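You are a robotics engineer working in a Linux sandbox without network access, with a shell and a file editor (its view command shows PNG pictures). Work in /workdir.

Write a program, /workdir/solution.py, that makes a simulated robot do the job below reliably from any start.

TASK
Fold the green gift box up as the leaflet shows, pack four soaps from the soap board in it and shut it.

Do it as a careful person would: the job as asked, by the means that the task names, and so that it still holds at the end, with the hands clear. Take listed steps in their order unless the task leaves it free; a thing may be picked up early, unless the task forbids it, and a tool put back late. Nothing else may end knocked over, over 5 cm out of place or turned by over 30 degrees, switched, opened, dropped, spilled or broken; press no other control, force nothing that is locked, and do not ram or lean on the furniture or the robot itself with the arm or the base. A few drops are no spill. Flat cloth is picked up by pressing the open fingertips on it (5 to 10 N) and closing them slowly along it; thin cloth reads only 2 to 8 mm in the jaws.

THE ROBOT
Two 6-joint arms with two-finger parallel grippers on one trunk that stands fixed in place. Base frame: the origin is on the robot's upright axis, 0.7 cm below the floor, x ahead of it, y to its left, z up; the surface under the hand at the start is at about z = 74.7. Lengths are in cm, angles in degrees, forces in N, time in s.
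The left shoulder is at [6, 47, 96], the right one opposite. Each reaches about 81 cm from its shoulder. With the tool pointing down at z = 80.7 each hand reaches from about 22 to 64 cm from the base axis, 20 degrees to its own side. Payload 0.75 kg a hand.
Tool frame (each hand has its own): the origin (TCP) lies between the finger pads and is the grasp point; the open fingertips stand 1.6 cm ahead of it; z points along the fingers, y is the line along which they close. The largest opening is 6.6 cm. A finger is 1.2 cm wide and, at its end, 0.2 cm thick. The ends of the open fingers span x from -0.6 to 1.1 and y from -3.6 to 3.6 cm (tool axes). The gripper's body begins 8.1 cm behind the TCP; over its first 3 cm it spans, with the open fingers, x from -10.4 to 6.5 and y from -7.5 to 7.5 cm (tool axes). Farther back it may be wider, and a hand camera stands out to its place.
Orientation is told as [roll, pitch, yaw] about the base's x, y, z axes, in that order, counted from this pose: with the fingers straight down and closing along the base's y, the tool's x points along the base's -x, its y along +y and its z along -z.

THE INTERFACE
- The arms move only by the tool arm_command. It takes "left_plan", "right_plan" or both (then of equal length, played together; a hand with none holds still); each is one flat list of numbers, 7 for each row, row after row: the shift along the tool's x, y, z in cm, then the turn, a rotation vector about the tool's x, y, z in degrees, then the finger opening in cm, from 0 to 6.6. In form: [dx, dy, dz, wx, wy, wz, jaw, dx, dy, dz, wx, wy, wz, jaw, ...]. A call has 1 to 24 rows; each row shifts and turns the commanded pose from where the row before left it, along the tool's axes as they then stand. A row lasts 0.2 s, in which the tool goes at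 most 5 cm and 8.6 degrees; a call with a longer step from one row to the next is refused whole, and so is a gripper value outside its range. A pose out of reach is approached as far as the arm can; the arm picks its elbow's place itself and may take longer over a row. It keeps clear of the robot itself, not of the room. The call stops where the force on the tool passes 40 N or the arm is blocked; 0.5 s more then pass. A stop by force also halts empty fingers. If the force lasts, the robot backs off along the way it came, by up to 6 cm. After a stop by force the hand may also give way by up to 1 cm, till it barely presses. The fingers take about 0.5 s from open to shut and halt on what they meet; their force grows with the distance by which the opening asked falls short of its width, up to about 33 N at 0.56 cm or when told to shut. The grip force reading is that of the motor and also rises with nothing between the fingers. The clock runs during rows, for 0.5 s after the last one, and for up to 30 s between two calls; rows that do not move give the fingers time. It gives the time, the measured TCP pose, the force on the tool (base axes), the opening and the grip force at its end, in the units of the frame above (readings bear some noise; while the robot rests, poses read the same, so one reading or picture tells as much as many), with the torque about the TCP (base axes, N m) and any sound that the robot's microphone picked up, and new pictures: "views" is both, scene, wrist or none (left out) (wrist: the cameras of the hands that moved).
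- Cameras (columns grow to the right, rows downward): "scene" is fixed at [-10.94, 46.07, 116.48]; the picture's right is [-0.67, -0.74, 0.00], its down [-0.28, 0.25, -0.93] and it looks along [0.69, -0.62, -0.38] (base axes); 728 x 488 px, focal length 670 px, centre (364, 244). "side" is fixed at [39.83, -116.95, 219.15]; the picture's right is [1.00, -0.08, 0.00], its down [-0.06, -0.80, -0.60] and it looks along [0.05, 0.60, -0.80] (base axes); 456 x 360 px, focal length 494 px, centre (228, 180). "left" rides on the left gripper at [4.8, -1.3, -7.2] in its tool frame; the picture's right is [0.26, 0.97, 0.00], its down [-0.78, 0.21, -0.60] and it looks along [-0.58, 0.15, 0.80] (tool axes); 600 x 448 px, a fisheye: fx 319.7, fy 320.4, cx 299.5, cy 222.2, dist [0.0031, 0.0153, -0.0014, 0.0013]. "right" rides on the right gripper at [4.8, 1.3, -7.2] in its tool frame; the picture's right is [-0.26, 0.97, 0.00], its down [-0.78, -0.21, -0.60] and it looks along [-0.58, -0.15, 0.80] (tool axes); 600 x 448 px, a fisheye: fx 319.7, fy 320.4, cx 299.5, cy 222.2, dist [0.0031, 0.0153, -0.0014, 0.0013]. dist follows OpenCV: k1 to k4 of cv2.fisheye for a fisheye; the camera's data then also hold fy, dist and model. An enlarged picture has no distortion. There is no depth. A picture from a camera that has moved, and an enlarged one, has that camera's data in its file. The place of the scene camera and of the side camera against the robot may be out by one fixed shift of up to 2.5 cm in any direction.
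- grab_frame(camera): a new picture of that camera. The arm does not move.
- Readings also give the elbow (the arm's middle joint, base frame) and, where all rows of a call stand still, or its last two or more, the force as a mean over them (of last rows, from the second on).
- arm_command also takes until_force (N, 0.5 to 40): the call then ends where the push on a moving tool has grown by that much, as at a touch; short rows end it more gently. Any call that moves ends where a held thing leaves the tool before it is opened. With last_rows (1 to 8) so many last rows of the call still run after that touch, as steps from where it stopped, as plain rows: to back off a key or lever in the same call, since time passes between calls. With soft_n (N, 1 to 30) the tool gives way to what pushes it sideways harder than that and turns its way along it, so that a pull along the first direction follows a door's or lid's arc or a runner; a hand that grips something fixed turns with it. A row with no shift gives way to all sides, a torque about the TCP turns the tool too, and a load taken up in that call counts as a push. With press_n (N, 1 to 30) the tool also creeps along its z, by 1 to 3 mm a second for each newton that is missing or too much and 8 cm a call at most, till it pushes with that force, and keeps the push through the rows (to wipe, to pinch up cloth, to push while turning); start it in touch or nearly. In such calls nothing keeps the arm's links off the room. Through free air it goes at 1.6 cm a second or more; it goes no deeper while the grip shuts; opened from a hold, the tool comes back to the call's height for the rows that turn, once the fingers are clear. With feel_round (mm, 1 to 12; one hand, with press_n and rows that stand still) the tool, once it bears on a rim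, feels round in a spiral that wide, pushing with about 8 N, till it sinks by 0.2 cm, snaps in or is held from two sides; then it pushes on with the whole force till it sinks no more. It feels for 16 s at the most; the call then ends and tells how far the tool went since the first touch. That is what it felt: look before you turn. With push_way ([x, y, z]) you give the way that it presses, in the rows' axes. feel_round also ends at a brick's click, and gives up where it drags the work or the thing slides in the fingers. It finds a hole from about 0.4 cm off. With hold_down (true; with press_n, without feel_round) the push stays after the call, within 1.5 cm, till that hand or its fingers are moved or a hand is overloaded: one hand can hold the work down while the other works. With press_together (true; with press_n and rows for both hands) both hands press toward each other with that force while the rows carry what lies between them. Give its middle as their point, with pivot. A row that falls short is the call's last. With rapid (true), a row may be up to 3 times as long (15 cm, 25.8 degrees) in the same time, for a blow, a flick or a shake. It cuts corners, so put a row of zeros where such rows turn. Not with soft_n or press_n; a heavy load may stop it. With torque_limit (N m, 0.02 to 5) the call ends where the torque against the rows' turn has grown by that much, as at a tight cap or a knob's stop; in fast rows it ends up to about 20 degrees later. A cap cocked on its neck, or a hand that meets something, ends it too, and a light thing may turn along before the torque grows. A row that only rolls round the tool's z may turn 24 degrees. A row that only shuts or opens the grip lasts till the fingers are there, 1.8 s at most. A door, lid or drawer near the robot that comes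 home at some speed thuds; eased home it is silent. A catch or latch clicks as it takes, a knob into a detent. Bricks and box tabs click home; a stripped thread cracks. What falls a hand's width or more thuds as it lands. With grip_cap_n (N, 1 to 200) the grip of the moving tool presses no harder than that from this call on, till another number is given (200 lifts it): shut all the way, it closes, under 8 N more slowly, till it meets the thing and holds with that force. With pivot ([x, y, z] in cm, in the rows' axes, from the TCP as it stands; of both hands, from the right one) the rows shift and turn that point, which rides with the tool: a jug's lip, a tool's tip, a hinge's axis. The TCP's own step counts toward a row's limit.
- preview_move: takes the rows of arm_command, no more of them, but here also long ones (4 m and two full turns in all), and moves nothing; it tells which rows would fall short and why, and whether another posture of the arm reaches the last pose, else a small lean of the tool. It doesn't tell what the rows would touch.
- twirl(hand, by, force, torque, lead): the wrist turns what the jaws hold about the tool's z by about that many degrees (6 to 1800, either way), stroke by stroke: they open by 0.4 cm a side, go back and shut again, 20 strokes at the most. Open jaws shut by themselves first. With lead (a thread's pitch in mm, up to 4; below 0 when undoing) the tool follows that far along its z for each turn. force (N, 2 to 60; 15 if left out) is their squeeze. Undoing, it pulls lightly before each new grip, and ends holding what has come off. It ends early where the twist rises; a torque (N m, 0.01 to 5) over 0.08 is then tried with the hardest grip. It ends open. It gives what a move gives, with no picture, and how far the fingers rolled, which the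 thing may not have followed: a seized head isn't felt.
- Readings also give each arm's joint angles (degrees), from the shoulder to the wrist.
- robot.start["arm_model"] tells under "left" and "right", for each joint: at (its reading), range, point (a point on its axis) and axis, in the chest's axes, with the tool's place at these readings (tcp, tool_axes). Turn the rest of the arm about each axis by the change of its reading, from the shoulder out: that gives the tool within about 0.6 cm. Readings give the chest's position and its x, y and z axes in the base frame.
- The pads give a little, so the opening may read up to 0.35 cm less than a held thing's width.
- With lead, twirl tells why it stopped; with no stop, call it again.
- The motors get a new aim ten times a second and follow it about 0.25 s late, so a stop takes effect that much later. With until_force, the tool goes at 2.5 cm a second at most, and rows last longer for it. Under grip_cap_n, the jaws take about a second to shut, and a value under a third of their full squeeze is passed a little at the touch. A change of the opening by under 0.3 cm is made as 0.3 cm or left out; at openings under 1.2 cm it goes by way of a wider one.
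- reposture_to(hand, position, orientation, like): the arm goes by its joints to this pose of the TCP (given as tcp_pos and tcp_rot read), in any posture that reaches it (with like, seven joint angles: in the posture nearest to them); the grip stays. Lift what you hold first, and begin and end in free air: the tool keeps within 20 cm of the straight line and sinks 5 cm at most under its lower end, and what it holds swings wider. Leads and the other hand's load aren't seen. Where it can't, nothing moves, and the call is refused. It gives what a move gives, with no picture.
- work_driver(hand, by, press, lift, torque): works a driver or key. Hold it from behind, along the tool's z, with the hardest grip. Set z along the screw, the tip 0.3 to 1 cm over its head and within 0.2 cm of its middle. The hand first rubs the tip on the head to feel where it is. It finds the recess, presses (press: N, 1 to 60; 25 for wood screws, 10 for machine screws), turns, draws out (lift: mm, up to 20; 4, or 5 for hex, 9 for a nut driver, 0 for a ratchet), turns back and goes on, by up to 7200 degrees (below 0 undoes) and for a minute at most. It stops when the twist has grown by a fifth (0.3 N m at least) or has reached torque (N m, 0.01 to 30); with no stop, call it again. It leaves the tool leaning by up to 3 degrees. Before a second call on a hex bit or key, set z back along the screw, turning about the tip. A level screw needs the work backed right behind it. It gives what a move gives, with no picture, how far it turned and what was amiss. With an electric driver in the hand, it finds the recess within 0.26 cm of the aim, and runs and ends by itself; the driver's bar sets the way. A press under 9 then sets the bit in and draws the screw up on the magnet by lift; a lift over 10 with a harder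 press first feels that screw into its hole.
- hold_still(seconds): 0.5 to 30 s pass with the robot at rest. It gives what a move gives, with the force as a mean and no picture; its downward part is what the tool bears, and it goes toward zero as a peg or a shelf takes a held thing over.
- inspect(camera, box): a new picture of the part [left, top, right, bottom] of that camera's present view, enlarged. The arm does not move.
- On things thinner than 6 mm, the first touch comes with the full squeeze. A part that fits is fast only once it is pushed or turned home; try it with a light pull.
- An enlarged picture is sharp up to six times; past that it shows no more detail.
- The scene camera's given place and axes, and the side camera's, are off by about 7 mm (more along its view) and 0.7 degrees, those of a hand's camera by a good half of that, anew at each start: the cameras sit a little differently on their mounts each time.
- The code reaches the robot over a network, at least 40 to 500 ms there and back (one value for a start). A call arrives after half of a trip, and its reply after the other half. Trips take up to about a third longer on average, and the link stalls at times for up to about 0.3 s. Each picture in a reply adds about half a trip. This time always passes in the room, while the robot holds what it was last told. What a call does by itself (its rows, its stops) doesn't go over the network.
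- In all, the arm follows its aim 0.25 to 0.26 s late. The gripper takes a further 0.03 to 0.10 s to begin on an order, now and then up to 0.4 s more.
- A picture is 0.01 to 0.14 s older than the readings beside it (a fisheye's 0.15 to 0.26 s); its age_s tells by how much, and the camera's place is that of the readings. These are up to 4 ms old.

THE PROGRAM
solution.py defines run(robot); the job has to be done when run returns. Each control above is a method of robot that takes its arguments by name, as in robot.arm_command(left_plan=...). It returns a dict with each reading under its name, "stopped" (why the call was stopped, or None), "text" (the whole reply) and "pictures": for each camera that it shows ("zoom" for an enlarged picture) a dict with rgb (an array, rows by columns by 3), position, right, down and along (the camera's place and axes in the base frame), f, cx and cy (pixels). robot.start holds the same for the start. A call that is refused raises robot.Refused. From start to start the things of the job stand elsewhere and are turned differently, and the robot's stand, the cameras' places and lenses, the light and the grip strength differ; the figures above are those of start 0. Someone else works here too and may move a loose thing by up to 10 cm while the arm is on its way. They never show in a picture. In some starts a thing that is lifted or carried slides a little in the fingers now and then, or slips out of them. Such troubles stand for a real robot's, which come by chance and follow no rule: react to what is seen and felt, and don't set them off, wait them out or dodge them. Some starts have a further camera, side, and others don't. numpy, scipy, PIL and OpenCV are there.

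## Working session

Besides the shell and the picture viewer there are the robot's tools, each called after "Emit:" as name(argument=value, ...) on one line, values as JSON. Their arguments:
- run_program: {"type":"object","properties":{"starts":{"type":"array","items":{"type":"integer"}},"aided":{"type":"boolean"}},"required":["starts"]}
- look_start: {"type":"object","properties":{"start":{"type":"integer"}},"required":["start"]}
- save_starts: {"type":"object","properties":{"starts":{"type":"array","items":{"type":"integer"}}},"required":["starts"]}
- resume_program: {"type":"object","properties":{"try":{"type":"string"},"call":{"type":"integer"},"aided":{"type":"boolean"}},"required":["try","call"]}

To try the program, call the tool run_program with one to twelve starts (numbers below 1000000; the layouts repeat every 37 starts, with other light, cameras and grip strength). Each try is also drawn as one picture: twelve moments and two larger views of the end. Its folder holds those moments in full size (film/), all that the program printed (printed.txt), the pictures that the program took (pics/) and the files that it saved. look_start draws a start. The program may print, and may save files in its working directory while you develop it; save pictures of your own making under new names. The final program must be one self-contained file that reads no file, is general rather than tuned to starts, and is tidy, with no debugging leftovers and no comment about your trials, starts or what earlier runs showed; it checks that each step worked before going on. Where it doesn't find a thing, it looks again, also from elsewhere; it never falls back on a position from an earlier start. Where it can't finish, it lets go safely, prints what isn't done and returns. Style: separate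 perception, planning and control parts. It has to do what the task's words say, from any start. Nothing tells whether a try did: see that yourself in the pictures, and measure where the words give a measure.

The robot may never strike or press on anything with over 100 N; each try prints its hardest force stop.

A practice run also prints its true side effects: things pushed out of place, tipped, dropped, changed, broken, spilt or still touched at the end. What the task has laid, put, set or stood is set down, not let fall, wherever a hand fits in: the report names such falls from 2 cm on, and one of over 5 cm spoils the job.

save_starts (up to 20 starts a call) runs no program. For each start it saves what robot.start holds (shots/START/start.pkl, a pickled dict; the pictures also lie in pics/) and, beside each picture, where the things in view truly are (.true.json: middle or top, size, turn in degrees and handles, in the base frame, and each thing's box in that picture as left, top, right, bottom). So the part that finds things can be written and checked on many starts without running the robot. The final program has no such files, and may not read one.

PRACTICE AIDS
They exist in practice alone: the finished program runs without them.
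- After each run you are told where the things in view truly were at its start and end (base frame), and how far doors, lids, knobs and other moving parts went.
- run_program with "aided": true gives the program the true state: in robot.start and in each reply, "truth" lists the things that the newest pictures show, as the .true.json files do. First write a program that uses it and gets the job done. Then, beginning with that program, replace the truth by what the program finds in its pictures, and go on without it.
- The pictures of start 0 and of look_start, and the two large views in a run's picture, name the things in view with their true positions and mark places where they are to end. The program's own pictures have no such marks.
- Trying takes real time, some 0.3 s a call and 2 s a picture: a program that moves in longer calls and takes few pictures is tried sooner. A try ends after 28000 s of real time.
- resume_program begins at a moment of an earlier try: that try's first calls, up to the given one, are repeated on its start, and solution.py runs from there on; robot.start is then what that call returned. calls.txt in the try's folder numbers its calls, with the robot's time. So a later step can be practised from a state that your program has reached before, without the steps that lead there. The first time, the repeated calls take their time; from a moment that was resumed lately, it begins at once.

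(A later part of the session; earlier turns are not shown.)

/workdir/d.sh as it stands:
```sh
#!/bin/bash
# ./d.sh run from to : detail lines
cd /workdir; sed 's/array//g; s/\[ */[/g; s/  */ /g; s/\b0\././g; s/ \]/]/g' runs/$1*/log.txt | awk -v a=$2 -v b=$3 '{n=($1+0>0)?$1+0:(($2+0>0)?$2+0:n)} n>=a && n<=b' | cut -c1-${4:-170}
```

```bash
cd /workdir && cat src/30* src/35*
```

```text
# ======================================================================================
# Perception: cameras
# ======================================================================================

class Camera:
    """A camera's mount, with the corrections that calibration has found.

    The first six corrections shift and turn the camera on its mount; the last six are
    the offsets of the joint encoders of the arm that carries it.
    """

    def __init__(self, picture, arm=None):
        axes = np.array([picture[k] for k in ("right", "down", "along")]).T
        given = pose(Rotation.from_matrix(axes).as_matrix(), picture["position"])
        self.arm = arm
        self.mount = inverse(arm.reading) @ given if arm else given
        self.gain, self.wood = np.ones(3, np.float32), np.array([150, 135, 105])
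        self.correction = self.usual = np.zeros(12)
        self.doubt = np.array([0.3] * 6 + [0.7, 0.5, 0.5, 2.5, 2.5, 2.5] if arm else [1.5] * 3 + [0.6] * 9)

    def on_mount(self):
        return self.mount @ pose(turn(self.correction[3:6]), self.correction[:3])

    def correct(self, correction):
        self.correction = correction
        if self.arm:
            self.arm.offset = correction[6:]

    def settle(self):
        """End the calibration. The joint offsets stay free to follow the arm's flex from look to look."""
        self.usual = self.correction
        self.doubt = np.array([0.01] * 6 + [0.25] * 6 if self.arm else [0.04] * 12)


class View:
    """One picture, with the lens and the place from which it was taken."""

    def __init__(self, camera, picture):
        self.camera = camera
        self.joints = camera.arm.joints.copy() if camera.arm else None
        self.focal = np.array([picture["f"], picture.get("fy", picture["f"])])
        self.size = np.array(picture["rgb"].shape[1::-1])
        self.dist = picture["dist"] if picture.get("model") == "fisheye" else None
        self.centre = np.array([picture["cx"], picture["cy"]]) - (0.5 if self.dist is None else 0)
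        self.rgb = cv2.GaussianBlur(np.asarray(picture["rgb"], np.float32), (0, 0), 0.8)
        self._pose = self._correction = None

    @property
    def pose(self):
        if self._correction is not self.camera.correction:
            arm = self.camera.arm
            carrier = arm.kin.forward(self.joints + arm.offset) if arm else np.eye(4)
            self._pose, self._correction = carrier @ self.camera.on_mount(), self.camera.correction
        return self._pose

    @property
    def image(self):
        """The picture without the camera's colour cast."""
        return self.rgb * self.camera.gain

    def scale(self, point):
        """Pixels to a cm at a point."""
        return self.focal[0] / length(point - self.pose[:3, 3])

    def blot(self, centres, radius):
        """Black out balls that stand in the way."""
        centres = centres[apply(inverse(self.pose), centres)[:, 2] > radius]
        for centre, pixel in zip(centres, np.clip(self.project(centres), -9999, 9999)):
            cv2.circle(self.rgb, (int(pixel[0]), int(pixel[1])), int(radius * self.scale(centre)), (0, 0, 0), -1)

    def _radius(self, angle):
        return angle * np.polyval([*self.dist[::-1], 1], angle ** 2)

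    def project(self, points):
        local = apply(inverse(self.pose), points)
        if self.dist is None:
            return self.centre + self.focal * local[..., :2] / np.maximum(local[..., 2:], 1e-3)
        angle = np.arctan2(length(local[..., :2]), local[..., 2])
        return self.centre + self.focal * unit(local[..., :2]) * self._radius(angle)[..., None]

    def shows(self, pixels, margin=2):
        inside = ((pixels > margin) & (pixels < self.size - 1 - margin)).all(-1)
        return inside & (length((pixels - self.centre) / self.focal) < 1.08)

    def colours(self, pixels):
        flat = np.asarray(pixels, np.float32).reshape(-1, 2)
        grid = np.resize(flat, (len(flat) // 1024 + 1, 1024, 2))
        found = cv2.remap(self.rgb, grid, None, cv2.INTER_LINEAR).reshape(-1, 3)[:len(flat)]
        return found.reshape(*pixels.shape[:-1], 3) * self.camera.gain * self.shows(pixels)[..., None]

    def sensitivity(self, points, slopes):
        """How measures with these slopes at these points change with the camera's corrections."""
        T = self.pose
        columns = np.zeros((len(points), 12))
        columns[:, :3] = slopes @ T[:3, :3]
        columns[:, 3:6] = np.radians(np.cross(points - T[:3, 3], slopes)) @ T[:3, :3]
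        if self.camera.arm:
            kin, q = self.camera.arm.kin, self.joints + self.camera.arm.offset
            levers = np.radians(np.cross(points - kin.forward(q)[:3, 3], slopes))
            columns[:, 6:] = np.c_[slopes, levers] @ kin.jacobian(q)
        return -columns


def is_green(rgb):
    r, g, b = np.moveaxis(rgb, -1, 0)
    return (g - r > 0.1 * (g + r + 30)) & (g - b > 0.04 * (g + b))


def is_dark(rgb):
    """The robot's own parts, or nothing seen."""
    return (rgb.max(-1) < 75) & ~is_green(rgb)


# ======================================================================================
# Perception: the box
# ======================================================================================

def best_match(votes, margin, points, layers, turns):
    """Where, in cells from the margin, and at which turn points gather most votes, each in its layer; and the mean vote."""
    rows, columns = np.subtract(votes.shape[:2], 2 * margin)
    best = None, None, -np.inf
    for yaw in turns:
        offsets = np.round(points @ turn(EZ * yaw).T).astype(int) + margin
        score = sum(votes[x:x + rows, y:y + columns, layer] for (x, y, _), layer in zip(offsets, layers)) / len(points)
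        if score.max() > best[2]:
            best = np.array(np.unravel_index(score.argmax(), score.shape)), yaw, score.max()
    return best


def search_box(views, box, centre, span, turns):
    """The place within a span of a centre at which the box covers most green, and its score."""
    points = box.placed(np.eye(4)).surface(2.5)
    levels, level_of = np.unique(np.round(points[:, 2] / 1.5), return_inverse=True)
    cells = np.arange(-span - 38, span + 39.0)
    grid = np.stack(np.meshgrid(cells, cells, levels * 1.5, indexing="ij"), -1) + centre
    votes, seen = np.zeros(grid.shape[:3]), np.full(grid.shape[:3], 0.3)
    for view in views:
        rgb = view.colours(view.project(grid))
        votes += np.where(is_green(rgb), 1.0, -1.0) * ~is_dark(rgb)
        seen += ~is_dark(rgb)
    cell, yaw, score = best_match(votes / seen, 38, points, level_of, turns)
    return box.placed(flat_pose(*(cell - span + centre[:2]), yaw, centre[2])), score


RIMS = {name: panel.rim(0.5) for name, panel in PANELS.items()}
RIM_CREASES = np.vstack([np.tile([c in lineage(name) for c in CREASES], (len(RIMS[name][0]), 1)) for name in PANELS])


def find_steps(view, pixels, ways, reach):
    """How far along each way from each pixel the green ends, where it clearly does."""
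    along = np.arange(-reach - 2.5, reach + 2.6, 0.5)
    rgb = view.colours(pixels[:, None] + ways[:, None] * along[:, None])
    green, excess = is_green(rgb), rgb[..., 1] - rgb[..., 0]
    beyond = rgb[:, 10:]
    plain = ~green[:, 10:] & (~is_dark(beyond) | (beyond[..., 0] > 1.35 * beyond[..., 2] + 3))
    drop = (excess[:, 4:-6] - excess[:, 6:-4]) * (green[:, :-10] & plain)
    along = along[5:-5]
    peak = np.clip((drop * (1 - 0.5 * np.abs(along) / reach)).argmax(1), 1, len(along) - 2)
    before, at, after = (drop[np.arange(len(peak)), peak + k] for k in (-1, 0, 1))
    found = (at > 3) & (at >= np.maximum(before, after)) & (np.minimum(before, after) > 0)
    return along[peak] + 0.25 * (before - after) / np.minimum(before - 2 * at + after, -1e-6), found


def find_edges(view, box, reach, wanted):
    """The wanted rim points near which the view shows an edge: index, place, miss (pixels) and its slope."""
    eye = view.pose[:3, 3]
    points, outward, tangents = [], [], []
    for name, T in box.poses.items():
        places, normals = RIMS[name]
        face = np.sign((eye - T[:3, 3]) @ T[:3, 2]) * CARD / 2
        points.append(apply(T, np.c_[places, np.full(len(places), face)]))
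        outward.append(normals @ T[:3, :2].T)
        tangents.append(np.cross(T[:3, 2], outward[-1]))
    points, outward, tangents = (np.vstack(a)[wanted] for a in (points, outward, tangents))
    pixels = view.project(points)
    motion = np.stack([view.project(points + 0.01 * e) - pixels for e in np.eye(3)], -1) / 0.01
    ways = unit(np.einsum("nij,nj->ni", motion, tangents))[:, ::-1] * [1, -1]
    slopes = np.einsum("ni,nij->nj", ways, motion)
    facing = (slopes * outward).sum(1)
    ways, slopes = ways * np.sign(facing)[:, None], slopes * np.sign(facing)[:, None]
    misses, found = find_steps(view, pixels, ways, reach)
    found &= view.shows(pixels) & (np.abs(facing) > 1.5) & ~box.hides(points, eye)
    return np.flatnonzero(wanted)[found], points[found], misses[found], slopes[found]


def box_sensitivity(box, index, points, slopes):
    """How the misses of rim points change with the box's place, its yaw and its creases."""
    pivots = [(box.frame[:3, 3], EZ)]
    pivots += [(apply(box.poses[c], PANELS[c].pivot), box.poses[c][:3, :3] @ PANELS[c].axis) for c in CREASES]
    turning = np.radians(np.array([np.cross(points - pivot, slopes) @ axis for pivot, axis in pivots]).T)
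    turning[:, 1:] *= RIM_CREASES[index]
    return np.c_[slopes, turning]


def rims_beyond(creases):
    return RIM_CREASES[:, [c in creases for c in CREASES]].any(1)


def fit_box(views, box, reaches, loose=None, ignored=(), height_doubt=1e-3):
    """Fit the box's edges and the cameras' corrections to the views.

    loose tells by how many degrees creases may be off; panels beyond the ignored creases
    are left out. Gives the box and the number of edge points that agree with it.
    """
    cameras = list({id(v.camera): v.camera for v in views}.values())
    first = np.r_[box.frame[:3, 3], yaw_of(box.frame), [box.folds[c] for c in CREASES]]
    doubt = np.r_[1.5, 1.5, height_doubt, 6, [(loose or {}).get(c, 1e-3) for c in CREASES]]
    count = len(first)
    state = np.r_[first, np.ravel([c.correction for c in cameras])]
    first = np.r_[first, np.ravel([c.usual for c in cameras])]
    doubt = np.r_[doubt, np.ravel([c.doubt for c in cameras])]
    for reach in reaches:
        normal, pull, support = np.diag(doubt ** -2.0), (first - state) / doubt ** 2, 0
        for view in views:
            scale = reach if view.camera.arm else max(2.5, reach / 2)
            index, points, misses, slopes = find_edges(view, box, scale, ~rims_beyond(ignored))
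            J = np.zeros((len(misses), len(state)))
            J[:, :count] = box_sensitivity(box, index, points, slopes)
            J[:, count + 12 * cameras.index(view.camera) + np.arange(12)] = view.sensitivity(points, slopes)
            weights = 1 / (1 + (4 * misses / scale) ** 2) ** 1.5 / (0.3 * scale) ** 2
            normal += J.T @ (J * weights[:, None])
            pull += J.T @ (misses * weights)
            support += int((np.abs(misses) < 1.5).sum())
        state = state + np.linalg.solve(normal, pull)
        box = Box(flat_pose(*state[:2], state[3], state[2]), dict(zip(CREASES, state[4:count])))
        for camera, correction in zip(cameras, state[count:].reshape(-1, 12)):
            camera.correct(correction)
    return box, support


OUTLINES = {name: panel.outline(1.5) for name, panel in PANELS.items()}


def silhouette(view, box, names=PANELS):
    mask = np.zeros(view.size[::-1], np.uint8)
    for name in names:
        pixels = np.clip(view.project(apply(box.poses[name], OUTLINES[name])), -5000, 5000)
        cv2.fillPoly(mask, [np.round(pixels * 8).astype(np.int32)], 1, shift=3)
    return mask > 0


def green_votes(view):
    """1 where a view shows card, -1 where it shows something else and 0 where it cannot tell."""
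    image = view.image
    green = cv2.morphologyEx(is_green(image).astype(np.uint8), cv2.MORPH_CLOSE, np.ones((5, 5), np.uint8))
    return np.where(green, 1, np.where(is_dark(image), 0, -1)).astype(np.int8)


def read_crease(votes, box, crease, low, high):
    """The box with that angle of one crease at which silhouette and edges agree best with the views."""
    moving = [name for name in PANELS if crease in lineage(name)]
    guesses = [box.folded({crease: angle}) for angle in np.arange(low, high + 1, 3.0)]
    scores = np.array([-abs(guess.folds[crease] - box.folds[crease]) / 20 for guess in guesses])
    for view, vote in votes.items():
        vote = vote * ~silhouette(view, box, set(PANELS) - set(moving))
        scale = view.scale(apply(box.poses[crease], PANELS[crease].pivot))
        for i, guess in enumerate(guesses):
            scores[i] += vote[silhouette(view, guess, moving)].sum() / scale ** 2
            scores[i] += 0.3 * len(find_edges(view, guess, max(1.5, 0.2 * scale), rims_beyond([crease]))[0])
    return guesses[scores.argmax()]


def agreement(votes, box):
    """The share of the box's silhouettes that shows card."""
    seen = np.concatenate([vote[silhouette(view, box)] for view, vote in votes.items()])
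    return (seen > 0).sum() / ((seen != 0).sum() + 100)


def disagrees(view, box):
    seen = green_votes(view)[silhouette(view, box)]
    return (seen < 0).sum() > 0.12 * (seen != 0).sum() + 300


def track_box(views, box, changed):
    """Find the box again, or None. changed gives the range of each crease whose angle is open."""
    votes = {view: green_votes(view) for view in views}
    loose = {c: 2.5 for c in CREASES if c in changed or (box.folds[c] > 4 and c != "top")}
    for moved_far in (False, True):
        for view in views:
            view.camera.correct(view.camera.usual)
        guess = box
        if moved_far:
            guess, _ = search_box(views, box, box.frame[:3, 3], 16, yaw_of(box.frame) + np.arange(-45, 46, 3))
        for _ in range(3):
            before = guess.frame
            guess, _ = fit_box(views, guess, (30, 18, 10, 6), ignored=changed)
            for crease in list(changed) * min(2, len(changed)):
                guess = read_crease(votes, guess, crease, *changed[crease])
            guess, support = fit_box(views, guess, (8, 5, 3, 3), loose)
            if separation(before, guess.frame)[0] < 0.3:
                break
        if support >= 25 and agreement(votes, guess) > 0.88:
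            return guess
    for view in views:
        view.camera.correct(view.camera.usual)
    return None


def find_blank(views, centre, span):
    """Find the flat blank and calibrate the cameras on it, or None. Its edges tell which way round it lies."""
    def calibrate(guess):
        for view in views:
            view.camera.correct(view.camera.usual)
        return fit_box(views, guess, (50, 40, 30, 20, 12, 8, 4, 3, 3), height_doubt=1.0)

    one, score = search_box(views, Box(np.eye(4)), centre, span, np.arange(0, 360, 4.0))
    if score < 0.4:
        return None
    balance_colours(views, one)
    other, _ = search_box(views, one, one.frame[:3, 3], 18, yaw_of(one.frame) + np.arange(168, 193, 4))
    return calibrate(max(one, other, key=lambda guess: calibrate(guess)[1]))[0]


# ======================================================================================
# Perception: the table and what stands on it
# ======================================================================================

MAP_CORNER, MAP_SHAPE = np.array([0, -95, 0]), (96, 181, 36)
AROUND_BLANK = np.vstack([np.c_[places + 3 * normals, np.zeros(len(places))] for places, normals in RIMS.values()])
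LEAFLET, LEAFLET_SLOPE = np.array([19.3, 42.0, 26.5]), 1.9


def tint(rgb):
    """Red and blue against green, which shade does not change."""
    return np.log((rgb[..., [0, 2]] + 2) / (rgb[..., [1]] + 2))


def balance_colours(views, blank):
    """Set each camera's gains so that table and card lie alike on either side of the test for green."""
    for camera in {view.camera for view in views}:
        own = [view for view in views if view.camera is camera]
        wood = np.vstack([view.colours(view.project(apply(blank.frame, AROUND_BLANK))) for view in own])
        card = np.vstack([view.colours(view.project(blank.surface(1.0))) for view in own])
        wood, card = wood[~is_dark(wood) & ~is_green(wood)], card[is_green(card)]
        if min(len(wood), len(card)) >= 30:
            red, blue = np.exp([-0.2, -0.25] - (np.median(tint(wood), 0) + np.median(tint(card), 0)) / 2)
            camera.gain *= np.float32([red, 1, blue])
            camera.wood = np.median(wood / wood[:, [1]], 0) * np.median(wood[:, 1]) * [red, 1, blue]


def shows_wood(view):
    image, wood = cv2.GaussianBlur(view.image, (0, 0), 1.0), view.camera.wood
    mask = (length((tint(image) - tint(wood)) / [0.09, 0.13]) < 1) & (image[..., 1] > 0.38 * wood[1])
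    return cv2.morphologyEx(mask.astype(np.uint8), cv2.MORPH_OPEN, np.ones((7, 7), np.uint8)) > 0


def carve(views, masks, points):
    """How many views show their mask through each point."""
    count = np.zeros(points.shape[:-1], int)
    for view, mask in zip(views, masks):
        pixels = view.project(points)
        columns, rows = np.moveaxis(np.clip(np.round(pixels), 0, view.size - 1).astype(int), -1, 0)
        count += mask[rows, columns] & view.shows(pixels)
    return count


def with_leaflet(heights, bareness):
    """The heights with the leaflet's slope put in. It is the one tall thing; being hollow, it is found by its foot."""
    foot = [(x, y, 0) for x in (1, 2, 4, 7) for y in range(-20, 21, 2)]
    around = [(x, y, 0) for x in (-1, -2, -4) for y in range(-22, 23, 2)] + list(product(range(7), (-23, -22, 22, 23), (0,)))
    votes = np.pad(np.stack([-bareness, bareness], -1), ((25, 25), (25, 25), (0, 0)))
    cell, yaw, score = best_match(votes, 25, np.array(foot + around), [0] * len(foot) + [1] * len(around), range(-80, 81, 2))
    if score < 0.45:
        return heights
    cells = np.stack([*np.indices(heights.shape), 0 * heights], -1)
    depth, aside, _ = np.moveaxis(apply(inverse(flat_pose(*cell, yaw)), cells), -1, 0)
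    slope = np.clip(LEAFLET_SLOPE * (depth + 0.8), 0, LEAFLET[2] + 1)
    return np.where((depth > -1.5) & (np.abs(aside) < LEAFLET[1] / 2 + 1), slope, np.minimum(heights, 9))


def map_table(views, blank):
    """Maps, in cells of 1 cm, of where the table is and of how high things may stand on it."""
    cells = np.moveaxis(np.indices((*MAP_SHAPE[:2], 28)), 0, -1) + MAP_CORNER + EZ * (blank.frame[2, 3] - CARD / 2)
    woods = [shows_wood(view) for view in views]
    grounds = [wood | ndimage.binary_dilation(silhouette(view, blank) & is_green(view.image), iterations=4)
               for view, wood in zip(views, woods)]
    clear = carve(views, grounds, cells)
    covered = carve(views, [~ground & ~is_dark(view.image) for view, ground in zip(views, grounds)], cells[:, :, 0])
    free = clear > (covered[..., None] > 1)
    patches, _ = ndimage.label(ndimage.binary_opening(free[..., 0], iterations=2))
    bare = (patches == np.bincount(patches[patches > 0]).argmax()) & (carve(views, woods, cells[:, :, 0]) > 1)
    hull = cv2.convexHull(np.argwhere(ndimage.binary_opening(bare, iterations=2))[:, ::-1].astype(np.int32))
    top = cv2.fillConvexPoly(np.zeros(MAP_SHAPE[:2], np.uint8), hull, 1) > 0
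    in_sight = ndimage.binary_erosion(top, iterations=2) & (cells[:, :, 0, 0] > 20)
    heights = np.where(free.any(-1), free.argmax(-1), free.shape[-1]) * in_sight
    heights = with_leaflet(heights, top * (clear[..., 0] - covered) / (clear[..., 0] + covered + 0.5))
    on_blank = apply(inverse(blank.frame), cells[:, :, 0])
    return top, heights * (np.min([panel.outside(on_blank) for panel in PANELS.values()], 0) > 0.8)
```

```bash
cd /workdir; ls dev; ls runs | tail -30; cat dev/ed.py dev/load.py
```

```text
cal1.pkl
cal1.py
cal2.py
cal3.py
cal4.py
dry.py
e.py
ed.py
fit1.py
lib0.py
load.py
map1.py
plan1.py
s.py
soap1.py
t_job.py
t_survey.py
wrap.py
x.py
046_start4
047_start4
048_start4
049_start4
050_start4
051_start4
052_start4
053_start4
054_start4
055_start4
056_start4
057_start4
058_start4
059_start4
060_start4
061_start4
062_start4
063_start25
064_start0
064_start12
064_start15
064_start17
064_start26
064_start28
064_start32
064_start33
064_start4
065_start12
066_start12
067_start12
import glob
def sub(f,*pairs):
    f=(glob.glob('/workdir/src/%s*'%f) or ['/workdir/'+f])[0];s=open(f).read()
    for a,b in zip(pairs[::2],pairs[1::2]):
        if isinstance(a,tuple):
            i=s.index(a[0]);j=s.index(a[1],i+1) if a[1] else len(s);s=s[:i]+b+s[j:]
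        else:
            assert s.count(a)==1,(f,a,s.count(a));s=s.replace(a,b)
    open(f,'w').write(s)
import glob,pickle,json,sys,time
for f in sorted(glob.glob('/workdir/src/*.py')): exec(compile(open(f).read(),f,'exec'))
exec(open("/workdir/dev/wrap.py").read())
np.set_printoptions(precision=2,suppress=True,linewidth=200)
def draw(view,box,col=(255,0,255),S=1):
    im=np.ascontiguousarray(cv2.resize(view.rgb.astype('u1'),None,fx=S,fy=S)[...,::-1])
    for n,T in box.poses.items():
        P=apply(T,np.c_[RIMS[n][0],np.zeros(len(RIMS[n][0]))]+[0,0,np.sign((view.pose[:3,3]-T[:3,3])@T[:3,2])*.15])
        for q in view.project(P[~box.hides(P,view.pose[:3,3])]):
            if abs(q).max()<2000: cv2.circle(im,tuple(np.round((q+.5)*S-.5).astype(int).tolist()),1,col,-1)
    return im
def sheet(ims,cols,w=500,out='/workdir/pics/m.png'):
    ims=[cv2.resize(i,(w,w*3//4),interpolation=cv2.INTER_AREA) for i in ims]
    while len(ims)%cols: ims.append(0*ims[0])
    cv2.imwrite(out,np.vstack([np.hstack(ims[i:i+cols]) for i in range(0,len(ims),cols)]))
```

```bash
cd /workdir && ./d.sh 067 435 480
```

```text
PREPARE 435
BEGIN 435 right pin {'point': (2, -4, 0), 'force': 22, 'lean': 5, 'heading': -100, 'spin': 180}
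 436 r at [1.9 -3.9 9.4] e [-.1 .1 .1] F [-2 -1 2] gap .08 /.0 .0 s-=77 s+=84 in=23 to=4 e--=88 e-+=84 e+-=86 e++=84 B=[37.6 -24.1 4.5]
LOOK 439 [37.8 -24.2 4.6] [-. -. .1] to=-0(4) in=27(23) 0s
 440 r at [2.1 -3.8 2.] e [.1 .2 .3] F [2 0 4] gap .0 /.0 8.4 
 441 r at [1.7 -4.1 .2] e [-.3 -.1 -.1] F [3 2 21] gap .0 /.0 9.8 
BEGIN 441 left roll_front {'u': -6.5, 'flip': 1, 'ease': 0}
 442 l at [-6.4 21.3 8.] e [.1 . -.] F [-3 6 3] gap .0 /.0 24.7 
LOOK 445 [37.8 -24.2 4.6] [-. -.1 .1] to=-0(4) in=28(23) 0s
 446 l at [-6.5 20.3 1.] e [-. . -.] F [-2 5 4] gap .0 /.0 23.9 
 447 l at [-6.4 7.1 6.9] e [.1 -.2 .6] F [-3 11 4] gap 4.62 /4.6 1.3 in=43 to=14 fr=86 e-+=88 e++=89 B=[37.7 -24.4 4.7]
 448 l at [-6.5 6.7 4.5] e [-. -.5 1.9] F [3 -9 17] gap 3.67 /3.5 7.0 s-=80 in=94 to=12 fr=89 e-+=89 e++=90
 449 r at [1.8 -4.8 11.3] e [-. .1 .1] F [0 0 -4] gap .0 /.0 9.0 s-=81 in=101 to=14 B=[37.7 -24.4 4.8]
BEGIN 449 right squeeze_front {'u': 6.5, 'flip': 1, 'lean': 24}
450 !! ['stopped in row 8 (left hand): the held thing left the tool; the commanded pose is now the measured one']
 450 r at [5.7 1.5 11.8] e [. . .] F [-3 -1 -1] gap 2.5 /5.0 .0 s-=82 in=106 to=16 e-+=90
 451 r at [6.5 7.5 10.9] e [-. -. -.2] F [-11 -6 -1] gap 4.96 /5.0 .1 s-=83 in=107
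LOOK 454 [38. -24.5 4.8] [.1 . -.] to=30(16) in=85(107) e-+=84(90) e++=83(90) 0s
 455 r at [6.5 7.4 5.6] e [-. -.1 .] F [2 1 3] gap 4.96 /5.0 .0 
 456 r at [6.6 7.6 3.8] e [.1 .4 1.] F [-7 -2 20] gap 2.89 /2.7 14.0 s-=84 in=116 to=22 fr=90 B=[38.1 -24. 7.3]
 457 l at [-6.2 10.3 13.2] e [.4 -.9 3.4] F [5 -11 -2] gap 4.17 /4.1 .1 s-=86 s+=86 in=117 to=32 e-+=91 e++=91 B=[38.2 -24.2 8.4]
 458 r at [6.6 8. 2.6] e [.1 .1 .4] F [-10 -5 12] gap 1.36 /1.1 16.7 s-=87 s+=87 in=123 to=47 e-+=90 e++=90 B=[38.6 -24.5 9.3] tilt=2
BEGIN 458 left pin {'point': (-5.5, 7.8, 5.6), 'force': 22, 'lean': 40, 'heading': 100, 'spin': 90}
 459 l at [-5.1 7.4 19.3] e [.4 -.4 4.3] F [-3 9 0] gap .0 /.0 21.2 s-=88 in=122 to=51 B=[38.6 -24.6 9.7]
 460 l at [-5.1 7.4 19.3] e [.4 -.4 4.3] F [-3 9 -1] gap .0 /.0 21.5 s+=88
LOOK 463 [39. -24.5 9.8] [.2 .2 .1] to=90(51) in=90(122) 0s
 464 l at [-5.2 6.6 12.] e [.3 -1.1 4.5] F [0 -2 2] gap .0 /.0 21.4 to=52 ba=1
 465 l at [-5.7 8.3 5.9] e [-.2 .5 .] F [1 -4 3] gap .0 /.0 20.7 ba=0 B=[38.6 -24.6 9.9]
 466 l at [-6. 9.5 3.3] e [-.4 1.6 -2.4] F [1 -2 2] gap .0 /.0 21.0 B=[38.7 -24.6 10.2]
 467 l at [-6.2 10.6 1.] e [-.7 2.7 -4.7] F [2 -1 1] gap .0 /.0 21.5 B=[38.7 -24.6 10.]
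468 !! ["left hand out of reach, approached as far as the arm can: row 1 (row 1: the arm would meet the robot's body; short by .8 cm and 1.0 degrees)"]
 468 l at [-6.4 11.4 -.3] e [. . .] F [1 -5 7] gap .0 /.0 21.2 
 469 r at [6.3 7.6 2.3] e [.1 .2 .1] F [4 2 15] gap 1.38 /1.3 4.2 s-=87 s+=87 to=50 e--=87 B=[38.9 -24.6 10.4] tilt=1
 470 r at [6.3 7.7 2.3] e [.1 .3 .1] F [-3 -1 9] gap .93 /.8 17.7 s-=88 s+=88 in=121 to=58 B=[38.9 -24.6 10.] tilt=2
 471 r at [6.3 7.6 2.1] e [.1 .2 -.1] F [-7 -2 7] gap 1.76 /1.8 .3 s-=87 s+=87 in=118 to=50 B=[39. -24.3 9.5] tilt=0
 472 r at [6.3 7.6 2.1] e [.1 .2 -.1] F [-4 -1 6] gap .98 /.8 15.0 s-=88 s+=88 in=122 to=56 B=[39.1 -24.6 9.5] tilt=1
 473 r at [6.2 7.6 2.] e [. .2 -.2] F [5 2 7] gap 1.48 /1.5 1.3 in=119 to=52 B=[39.1 -24.3 8.4] tilt=0
 474 r at [6.2 7.6 2.] e [. .2 -.2] F [-5 -2 7] gap .86 /.6 19.7 in=121 to=58 B=[39. -24.5 8.2] tilt=1
 475 l at [-6.8 14.5 12.3] e [-.2 .3 -2.2] F [2 -10 -2] gap .0 /.0 21.4 in=120 to=59 B=[39. -24.5 8.4]
 476 r at [6.1 7.5 10.5] e [-.1 .1 -.7] F [0 0 -3] gap 4.99 /5.0 .1 s-=77 s+=87 in=72 to=32 fr=52 e++=85 B=[39.1 -24.4 7.9] tilt=0
LOOK 480 [39.4 -24.5 8.2] [. -. .3] fr=51(52) to=90(32) in=90(72) s-=89(77) e-+=89(84) 1s
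FAILED 480 Traceback (most recent call last):
 File "solution.py", line 2000, in run
 f(*args)
 ~^^^^^^^
 File "solution.py", line 1855, in lock_front
 self.achieve(lambda: self.folds["front"] > 83 and self.folds["top"] + self.folds["inner"] > 160, front_plans, act, 1)
 ~~~~~~~~~~~~^^^^^^^^^^^^^^^^^^^^^^^^^^^^^^^^^^^^^^^^^^^^^^^^^^^^^^^^^^^^^^^^^^^^^^^^^^^^^^^^^^^^^^^^^^^^^^^^^^^^^^^^^
 File "solution.py", line 1796, in achieve
 raise GiveUp("it did not work")
<run_path>.GiveUp: it did not work
```

```bash
cd /workdir && sed 's/array//g; s/\[ */[/g; s/  */ /g' runs/041_start4/log.txt | cut -c1-230 | head -40; ls runs/041_start4; tail -40 runs/041_start4/solution.py 2>/dev/null | cut -c1-220
```

```text
 !! ['heard: click, click']
274 j l e [-0.4 0.4 -1. ] F [0 0 1] gap 1.27 0.1 box[33.1, -7.9, 74.9] 0.0 t0 bw=0 fw=90 iw=90 lbe=79 lfe=89 ls=89 rbe=70 rfe=89 rs=89 wt=90
275 j l e [-0.3 0.2 -0.8] F [-1 3 0] gap 1.77 0.1 iw=89
276 j l e [-0.3 0.3 -0.8] F [-2 5 -2] gap 1.3 0.0 box[33.2, -7.9, 74.9] 0.0 t0
277 j l e [-0.2 0.2 -0.6] F [-3 6 -2] gap 1.77 0.1 
278 j l e [-0.2 0.3 -0.7] F [-2 5 -2] gap 2.38 0.0 wt=91
279 j l e [-0.1 0.2 -0.6] F [2 -7 -2] gap 1.77 0.1 
280 j l e [-0.1 0.2 -0.6] F [1 -2 -1] gap 1.3 0.5 
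282 cap l e [-0.1 0.3 -0.6] F [2 -6 0] gap 0.93 4.0 box[33.3, -8.0, 74.9] 0.0 t0
283 cap l e [-0.1 0.3 -0.6] F [1 -6 0] gap 0.9 9.5 
284 cap l e [-0.1 0.3 -0.6] F [-1 -2 -2] gap 0.88 15.7 
285 j l e [0. 0.2 -0.6] F [4 -9 -3] gap 2.98 0.0 iw=88
286 up r e [-0.2 -0.2 -1.7] F [0 0 -3] gap 0.0 0.0 fw=89 wt=90
287 end l e [0.1 -0.1 -0.1] F [0 0 -3] gap 5.97 0.1 
calls.txt
film
film.png
log.txt
pics
printed.txt
r281.pkl
r288.pkl
solution.py
st274.pkl
st275.pkl
st276.pkl
st277.pkl
st278.pkl
st279.pkl
st280.pkl
st281.pkl
st282.pkl
st283.pkl
st284.pkl
st285.pkl
st286.pkl
st287.pkl
st288.pkl
        return touch(R,np.array([u,v,WALL+.15+4.1*cosd(a)+dz]),-flip,min(6.6,(8.3-v)/cosd(l)+ex),squeeze=sq)
    o=Q(180);o=o._replace(jaw=3)
    if part==0: return abs(side)/20,[Phase([Q(a0,8,1.5),Q(a0,1.5,1.5)],touching=False),Phase([Q(a0,0,1.5),Q(a0+12,0,1.5),Q(a0+15)],1)]
    return abs(side)/20,[Phase([Q(a) for a in np.linspace(a0+15,160,5)],.6,40),Phase([Q(170),Q(180),Q(180,sq=1),Q(180,sq=1)],.6),Phase([o,o,raised(o,8)])]
def straddle(box,s,flip,v=-3.5,lean=0,P=18):
    n=s*EX;R=turn(EY*-s*6)@leaning(-EY,lean)@upright(flip*n);d=2.6
    Q=lambda j,dz=0,f=0,sq=0:touch(R,n*(SIDE_X-d)+[0,v,.1+dz+.6*sind(abs(lean))],-flip,j,-EZ*f,sq)
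    return abs(lean)/20,[Phase([Q(5.5,9),Q(5.5,1.2)],touching=False),Phase([Q(5.5),Q(5.5,0,P)]),Phase([Q(d+.15,0,P),Q(d+.15,0,P,.6),Q(d+.15,0,P,.6)],.3,5)]
def tipof(b,h,f):
    a=b.a[h];return apply(inverse(b.B())@a.pose,[.25,f*a.gap/2,TIP])
def over(box,flip,lean=42,u=-6,a0=65,a1=120,c=8.7):
    R=leaning(EY,lean)@upright(flip*EY)
    Q=lambda a:touch(R,np.array([u,c-3.7*sind(a),6.1+3.7*cosd(a)]),-flip,(8.6-c+3.7*sind(a))/cosd(lean),-EZ*min(10,(a-60)/3))
    return 0,[Phase([Q(a) for a in np.linspace(a0,a1,4)],.6)]
def tuck2(box,flip,a,lean,u=5,dz=0,F=12,sq=0,ex=0):
    R=leaning(EY,lean)@upright(flip*EY);v=7.6-4.4*sind(a)
    return 0,[Phase([touch(R,np.array([u,v,6+4.4*cosd(a)+dz]),-flip,min(6.6,(8.35-v)/cosd(lean)+ex),-EZ*F*sind(a),sq)]*2,.5,40)]
def home(box,flip,a0,a1,u=-6,F=25,sq=0):
    def Q(a):
        lean=min(42,(180-a)*.7);R=leaning(EY,lean)@upright(flip*EY);v=np.interp(a,[120,180],[8.3,7.35])-3.8*sind(a)
        return touch(R,np.array([u,v,6+3.8*cosd(a)]),-flip,(8.35-v)/cosd(lean),-EZ*(5+F*sind(a)),sq)
    return 0,[Phase([Q(a) for a in [*np.linspace(a0,a1,4),a1]],.5,40)]
def roll2(box,flip,lean=42,u=-6):
    R=leaning(EY,lean)@upright(flip*EY)
    Q=lambda v,z,j=0,F=np.zeros(3):touch(R,np.array([u,v,z]),-flip,j,F)
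    beta=box.folds['top']+box.folds['inner'];v0=13.67+6.3*cosd(beta)+1
    arc=[Q(FRONT_Y+r*cosd(e),r*sind(e),j,4*np.array([0,-sind(e),cosd(e)])) for r,e,j in zip(np.linspace(7.4,8.2,12),np.linspace(8,108,12),[0,0,0,0,0,1,2,3,4,4.6,4.6,4.6])]
    return 0,[Phase([Q(v0+1,9),Q(v0,1)],touching=False),Phase(arc[:4],1),Phase(arc[4:8],1),Phase(arc[8:10],1),Phase(arc[10:],1)]
def unlean(box,flip,l0,l1,u=-6,jaw=4.25):
    Q=lambda l:touch(leaning(EY,l)@upright(flip*EY),np.array([u,8.45,2.]),flip,jaw,-EZ*7)
    return 0,[Phase([Q(l) for l in (*np.linspace(l0,l1,3),l1)],.6)]
def run(robot):
    b=Bot(robot).load('039_start4',273);b.quiet=1;b.verb=1
    a=b.a['left']
    for j in (1.3,1.8,1.3,1.8,2.4,1.8,1.3): b.go(left=[(a.goal,j,a.f)]*3,tag='j')
    b.zoom(b.B()[:3,3]+[0,4,4],15)
    for cap in (6,10,16): b.go(left=[(a.goal,0,a.f)]*4,tag='cap',grip_cap_n=cap)
    b.go(left=[(a.goal,3,a.f)]*3,tag='j')
    up(b,'right',tag='up')
    b.go(left=[(a.goal,a.jaw),(a.goal,6),(a.goal,6)],tag='end');b.zoom(b.B()[:3,3]+[0,4,4],15)
```

```bash
cd /workdir && sed 's/array//g; s/\[ */[/g; s/  */ /g' runs/039_start4/log.txt | cut -c1-200 | head -40; tail -14 runs/039_start4/solution.py | cut -c1-260; grep -n "^def pin" -A6 runs/039_start4/solution.py | cut -c1-220
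```

```text
267 down l e [-0.3 0.5 -0.8] F [-1 2 3] gap 0.85 32.9 box[33.2, -7.8, 75.3] 0.0 t2 bw=2 fw=90 iw=120 lbe=79 lfe=90 ls=87 rbe=70 rfe=90 rs=87 wt=59
PICK pin 0.8 [8.3, 7.8, 5.7] 45 -60 90 8
270 pin1 r e [-0.4 -0. -0.4] F [0 -2 16] gap 0.0 0.1 box[33.1, -7.9, 75.2] 0.0 t2 bw=0 iw=119 lfe=89 rfe=89
[8.01 7.76 5.63]
271 P r e [-0.4 -0.1 -0.4] F [-2 -1 21] gap 0.0 0.1 box[33.1, -7.8, 75.2] 0.0 t2 ls=88 rfe=90 rs=88 wt=60
[8.01 7.73 5.64]
272 P r e [-0.4 -0.1 -0.5] F [0 0 27] gap 0.0 0.1 box[33.1, -7.8, 75.2] -1.0 t2
[8. 7.73 5.6 ]
273 P r e [-0.4 -0.1 -0.4] F [7 4 31] gap 0.0 0.1 iw=118 rfe=89
[8.04 7.77 5.61]
box[33.1, -7.8, 75.1] -1.0 t1 iw=117 wt=62
276 up r e [-0.4 -0.2 -1.7] F [0 1 -4] gap 0.0 0.0 box[33.1, -7.9, 75.1] -1.0 t1
277 end l e [-0.3 0.2 -0.8] F [-1 3 0] gap 6.05 0.1 box[33.2, -8.3, 74.9] -1.0 t0 fw=57 iw=73 lfe=83 ls=83 rfe=85 rs=83 wt=35
    def Q(a):
        lean=min(42,(180-a)*.7);R=leaning(EY,lean)@upright(flip*EY);v=np.interp(a,[120,180],[8.3,7.35])-3.8*sind(a)
        return touch(R,np.array([u,v,6+3.8*cosd(a)]),-flip,(8.35-v)/cosd(lean),-EZ*(5+F*sind(a)),sq)
    return 0,[Phase([Q(a) for a in [*np.linspace(a0,a1,4),a1]],.5,40)]
def run(robot):
    b=Bot(robot).load('037_start4',266);b.quiet=1;b.verb=1
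    a=b.a['left'];b.go(left=[(shift(z=-.8)@a.goal,0,a.f)]*2,tag='down')
    for P in (8,16,24,32):
        do(b,'right',pin,p=[[8.3,7.8,5.7]],lean=[25,35,45],head=[-110,-90,-60,-30,0],spin=[0,90,180,-90],P=P,views=None) if P==8 else b.go(right=[(b.a['right'].goal,0,b.a['right'].f*P/(P-8))]*3,tag='P')
        print(tipof(b,'right',0))
    b.zoom(b.B()[:3,3]+[0,4,4],15)
    b.r=robot.hold_still(seconds=6);b.n+=1;print(tr(b.r))
    up(b,'right',tag='up')
    b.go(left=[(a.goal,a.jaw),(a.goal,6),(a.goal,6)],tag='end');b.zoom(b.B()[:3,3]+[0,4,4],15)
811:def pin(box,p,lean,head,spin=0,P=12,jaw=0):
812-    R=leaning([cosd(head),sind(head),0],lean)@turn(EZ*(head+spin))@DOWN;Q=lambda dz,f=0:touch(R,np.add(p,[0,0,.25+dz]),0,jaw,-EZ*f)
813-    return lean/100,[Phase([Q(9),Q(1.5)],touching=False),Phase([Q(0),Q(0,P)])]
814-def up(b,h,dz=8,j=None,**k):
815-    a=b.a[h];j=a.jaw if j is None else j;b.go(**{h:[(a.goal,j),(shift(0,0,dz)@a.goal,j)]},**k)
816-def ear(box,s,t,flip,lean=0,top=140,up=88):
817-    name=('ear',s,t);t0=box.folds[name];s0=box.folds['side',s]
```

```bash
cd /workdir && grep -h '!!' runs/06[5-7]*/log.txt | cut -c1-200; grep -l "left the tool" runs/*/log.txt; ./d.sh 066 300 345 150
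```

```text
234   !! ['stopped in row 2 (right hand): the force on the tool passed its limit at 40 N (the readings are from after the stop); the commanded pose is now the measured one']
450   !! ['stopped in row 8 (left hand): the held thing left the tool; the commanded pose is now the measured one']
468   !! ["left hand out of reach, approached as far as the arm can: row 1 (row 1: the arm would meet the robot's body; short by 0.8 cm and 1.0 degrees)"]
runs/015_start4/log.txt
runs/023_start4/log.txt
runs/037_start4/log.txt
runs/067_start12/log.txt
LOOK 301 [41.4 -25.6 3.4] [-. -. .2] e+-=-0(-8) 0s
 302 r at [9.8 .1 3.2] e [-.1 .1 -.] F [2 1 1] gap 4.01 /4.0 .0 
 303 r at [9.8 .2 3.] e [-. .2 -.3] F [-1 0 3] gap .22 /.0 13.4 s+=85 B=[41.1 -25.5 3.5]
 304 r at [7.1 1.9 2.9] e [.1 -.3 -.4] F [7 0 9] gap .22 /.0 14.0 fr=0 B=[38.3 -24. 3.7]
 305 r at [9.8 -. 2.9] e [-.1 -. -.4] F [-2 -1 1] gap 4.01 /4.0 .1 
 306 r at [10.4 -.1 10.5] e [-.1 -. -.7] F [0 0 -4] gap 4.01 /4.0 .0 
LOOK 309 [38.5 -24.1 4.] [-. -.1 .2] e+-=-0(-8) 0s
BEGIN 309 left pin {'point': (5, 17, 0), 'force': 12, 'lean': 32, 'heading': 130, 'spin': 270}
 310 r at [-10.3 -21.1 29.4] e [-.1 .1 .1] F [6 0 2] gap 6.42 /6.6 .0 B=[38.3 -24. 3.8]
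 311 l at [4.8 16.9 9.1] e [-.2 -.1 -.2] F [-5 10 2] gap .0 /.0 24.2 
LOOK 314 [38.5 -24.1 4.] [-. -.1 .2] e+-=-0(-8) 0s
 315 l at [5. 16.9 1.8] e [. -. .] F [2 -3 2] gap .0 /.0 24.4 B=[38.3 -24. 3.7]
 316 l at [5. 17.1 .3] e [-. .1 .1] F [0 -1 16] gap .0 /.0 24.1 
BEGIN 316 right swing_ear {'name': ('ear', -1, 1), 'flip': -1, 'lean': -15}
 317 r at [-10.6 9.3 10.7] e [.1 .1 .1] F [2 0 3] gap 3.92 /4.0 .1 
LOOK 320 [38.5 -24.2 3.9] [-. -. .2] e+-=-0(-8) 0s
 321 r at [-10.3 11.3 3.] e [.1 . .1] F [-4 -4 1] gap 3.92 /4.0 .0 
 322 r at [-10. 11.6 3.] e [.3 .3 .1] F [0 -2 2] gap .23 /.0 15.5 s-=86 fr=-1 e-+=-2 B=[38.2 -24. 3.4]
 323 r at [-6.1 7.8 3.1] e [.2 .1 .] F [-4 -6 2] gap .22 /.0 15.5 s-=88 fr=0 e-+=90
 324 r at [-7.9 4.9 3.2] e [.2 .2 .2] F [-3 -3 1] gap .37 /.0 16.2 s-=84 e-+=143
 326 r at [-6.1 7.9 3.1] e [.2 .1 -.] F [3 5 -1] gap .22 /.0 14.6 s-=88 e-+=90
 327 r at [-6.1 7.8 3.] e [.1 .1 -.] F [3 5 -3] gap 2.52 /2.5 .1 s-=77 e-+=84
 328 r at [-8.6 7.8 10.4] e [.1 . -.3] F [0 -2 -5] gap 2.52 /2.5 .1 
 329 l at [1.6 21.2 9.] e [-. .1 -.7] F [4 -8 -3] gap .0 /.0 24.0 B=[38.1 -23.9 3.5]
LOOK 333 [38.3 -24. 3.8] [. -. .3] e-+=82(84) e+-=-0(-8) 1s
PREPARE 333
BEGIN 333 left pin {'point': (-5, 17, 0), 'force': 12, 'lean': 15, 'heading': 100, 'spin': 90}
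 334 r at [-10.1 -21.2 29.4] e [-.1 .2 .1] F [0 0 -3] gap 6.59 /6.6 .1 B=[38.1 -23.9 3.6]
 335 l at [-2.8 18.2 9.] e [-.1 . -.1] F [-5 11 -1] gap .0 /.0 24.0 
 336 l at [-5.1 17. 9.2] e [-.1 . -.1] F [-5 11 0] gap .0 /.0 23.9 B=[38.1 -23.9 3.5]
LOOK 339 [38.3 -24. 3.9] [-. -. .3] e+-=-0(-8) 0s
 340 l at [-5.1 17. 1.8] e [-.1 -. .1] F [1 -3 3] gap .0 /.0 23.9 
 341 l at [-5.2 17.1 .3] e [-.2 .1 .] F [3 -7 15] gap .0 /.0 24.6 
BEGIN 341 right swing_ear {'name': ('ear', 1, -1), 'flip': 1, 'lean': 0}
 342 r at [10.3 -11.2 10.8] e [. .1 -.2] F [-6 -1 1] gap 3.99 /4.0 .0 
LOOK 345 [38.3 -24. 3.9] [-. . .3] e+-=-0(-8) 0s
```

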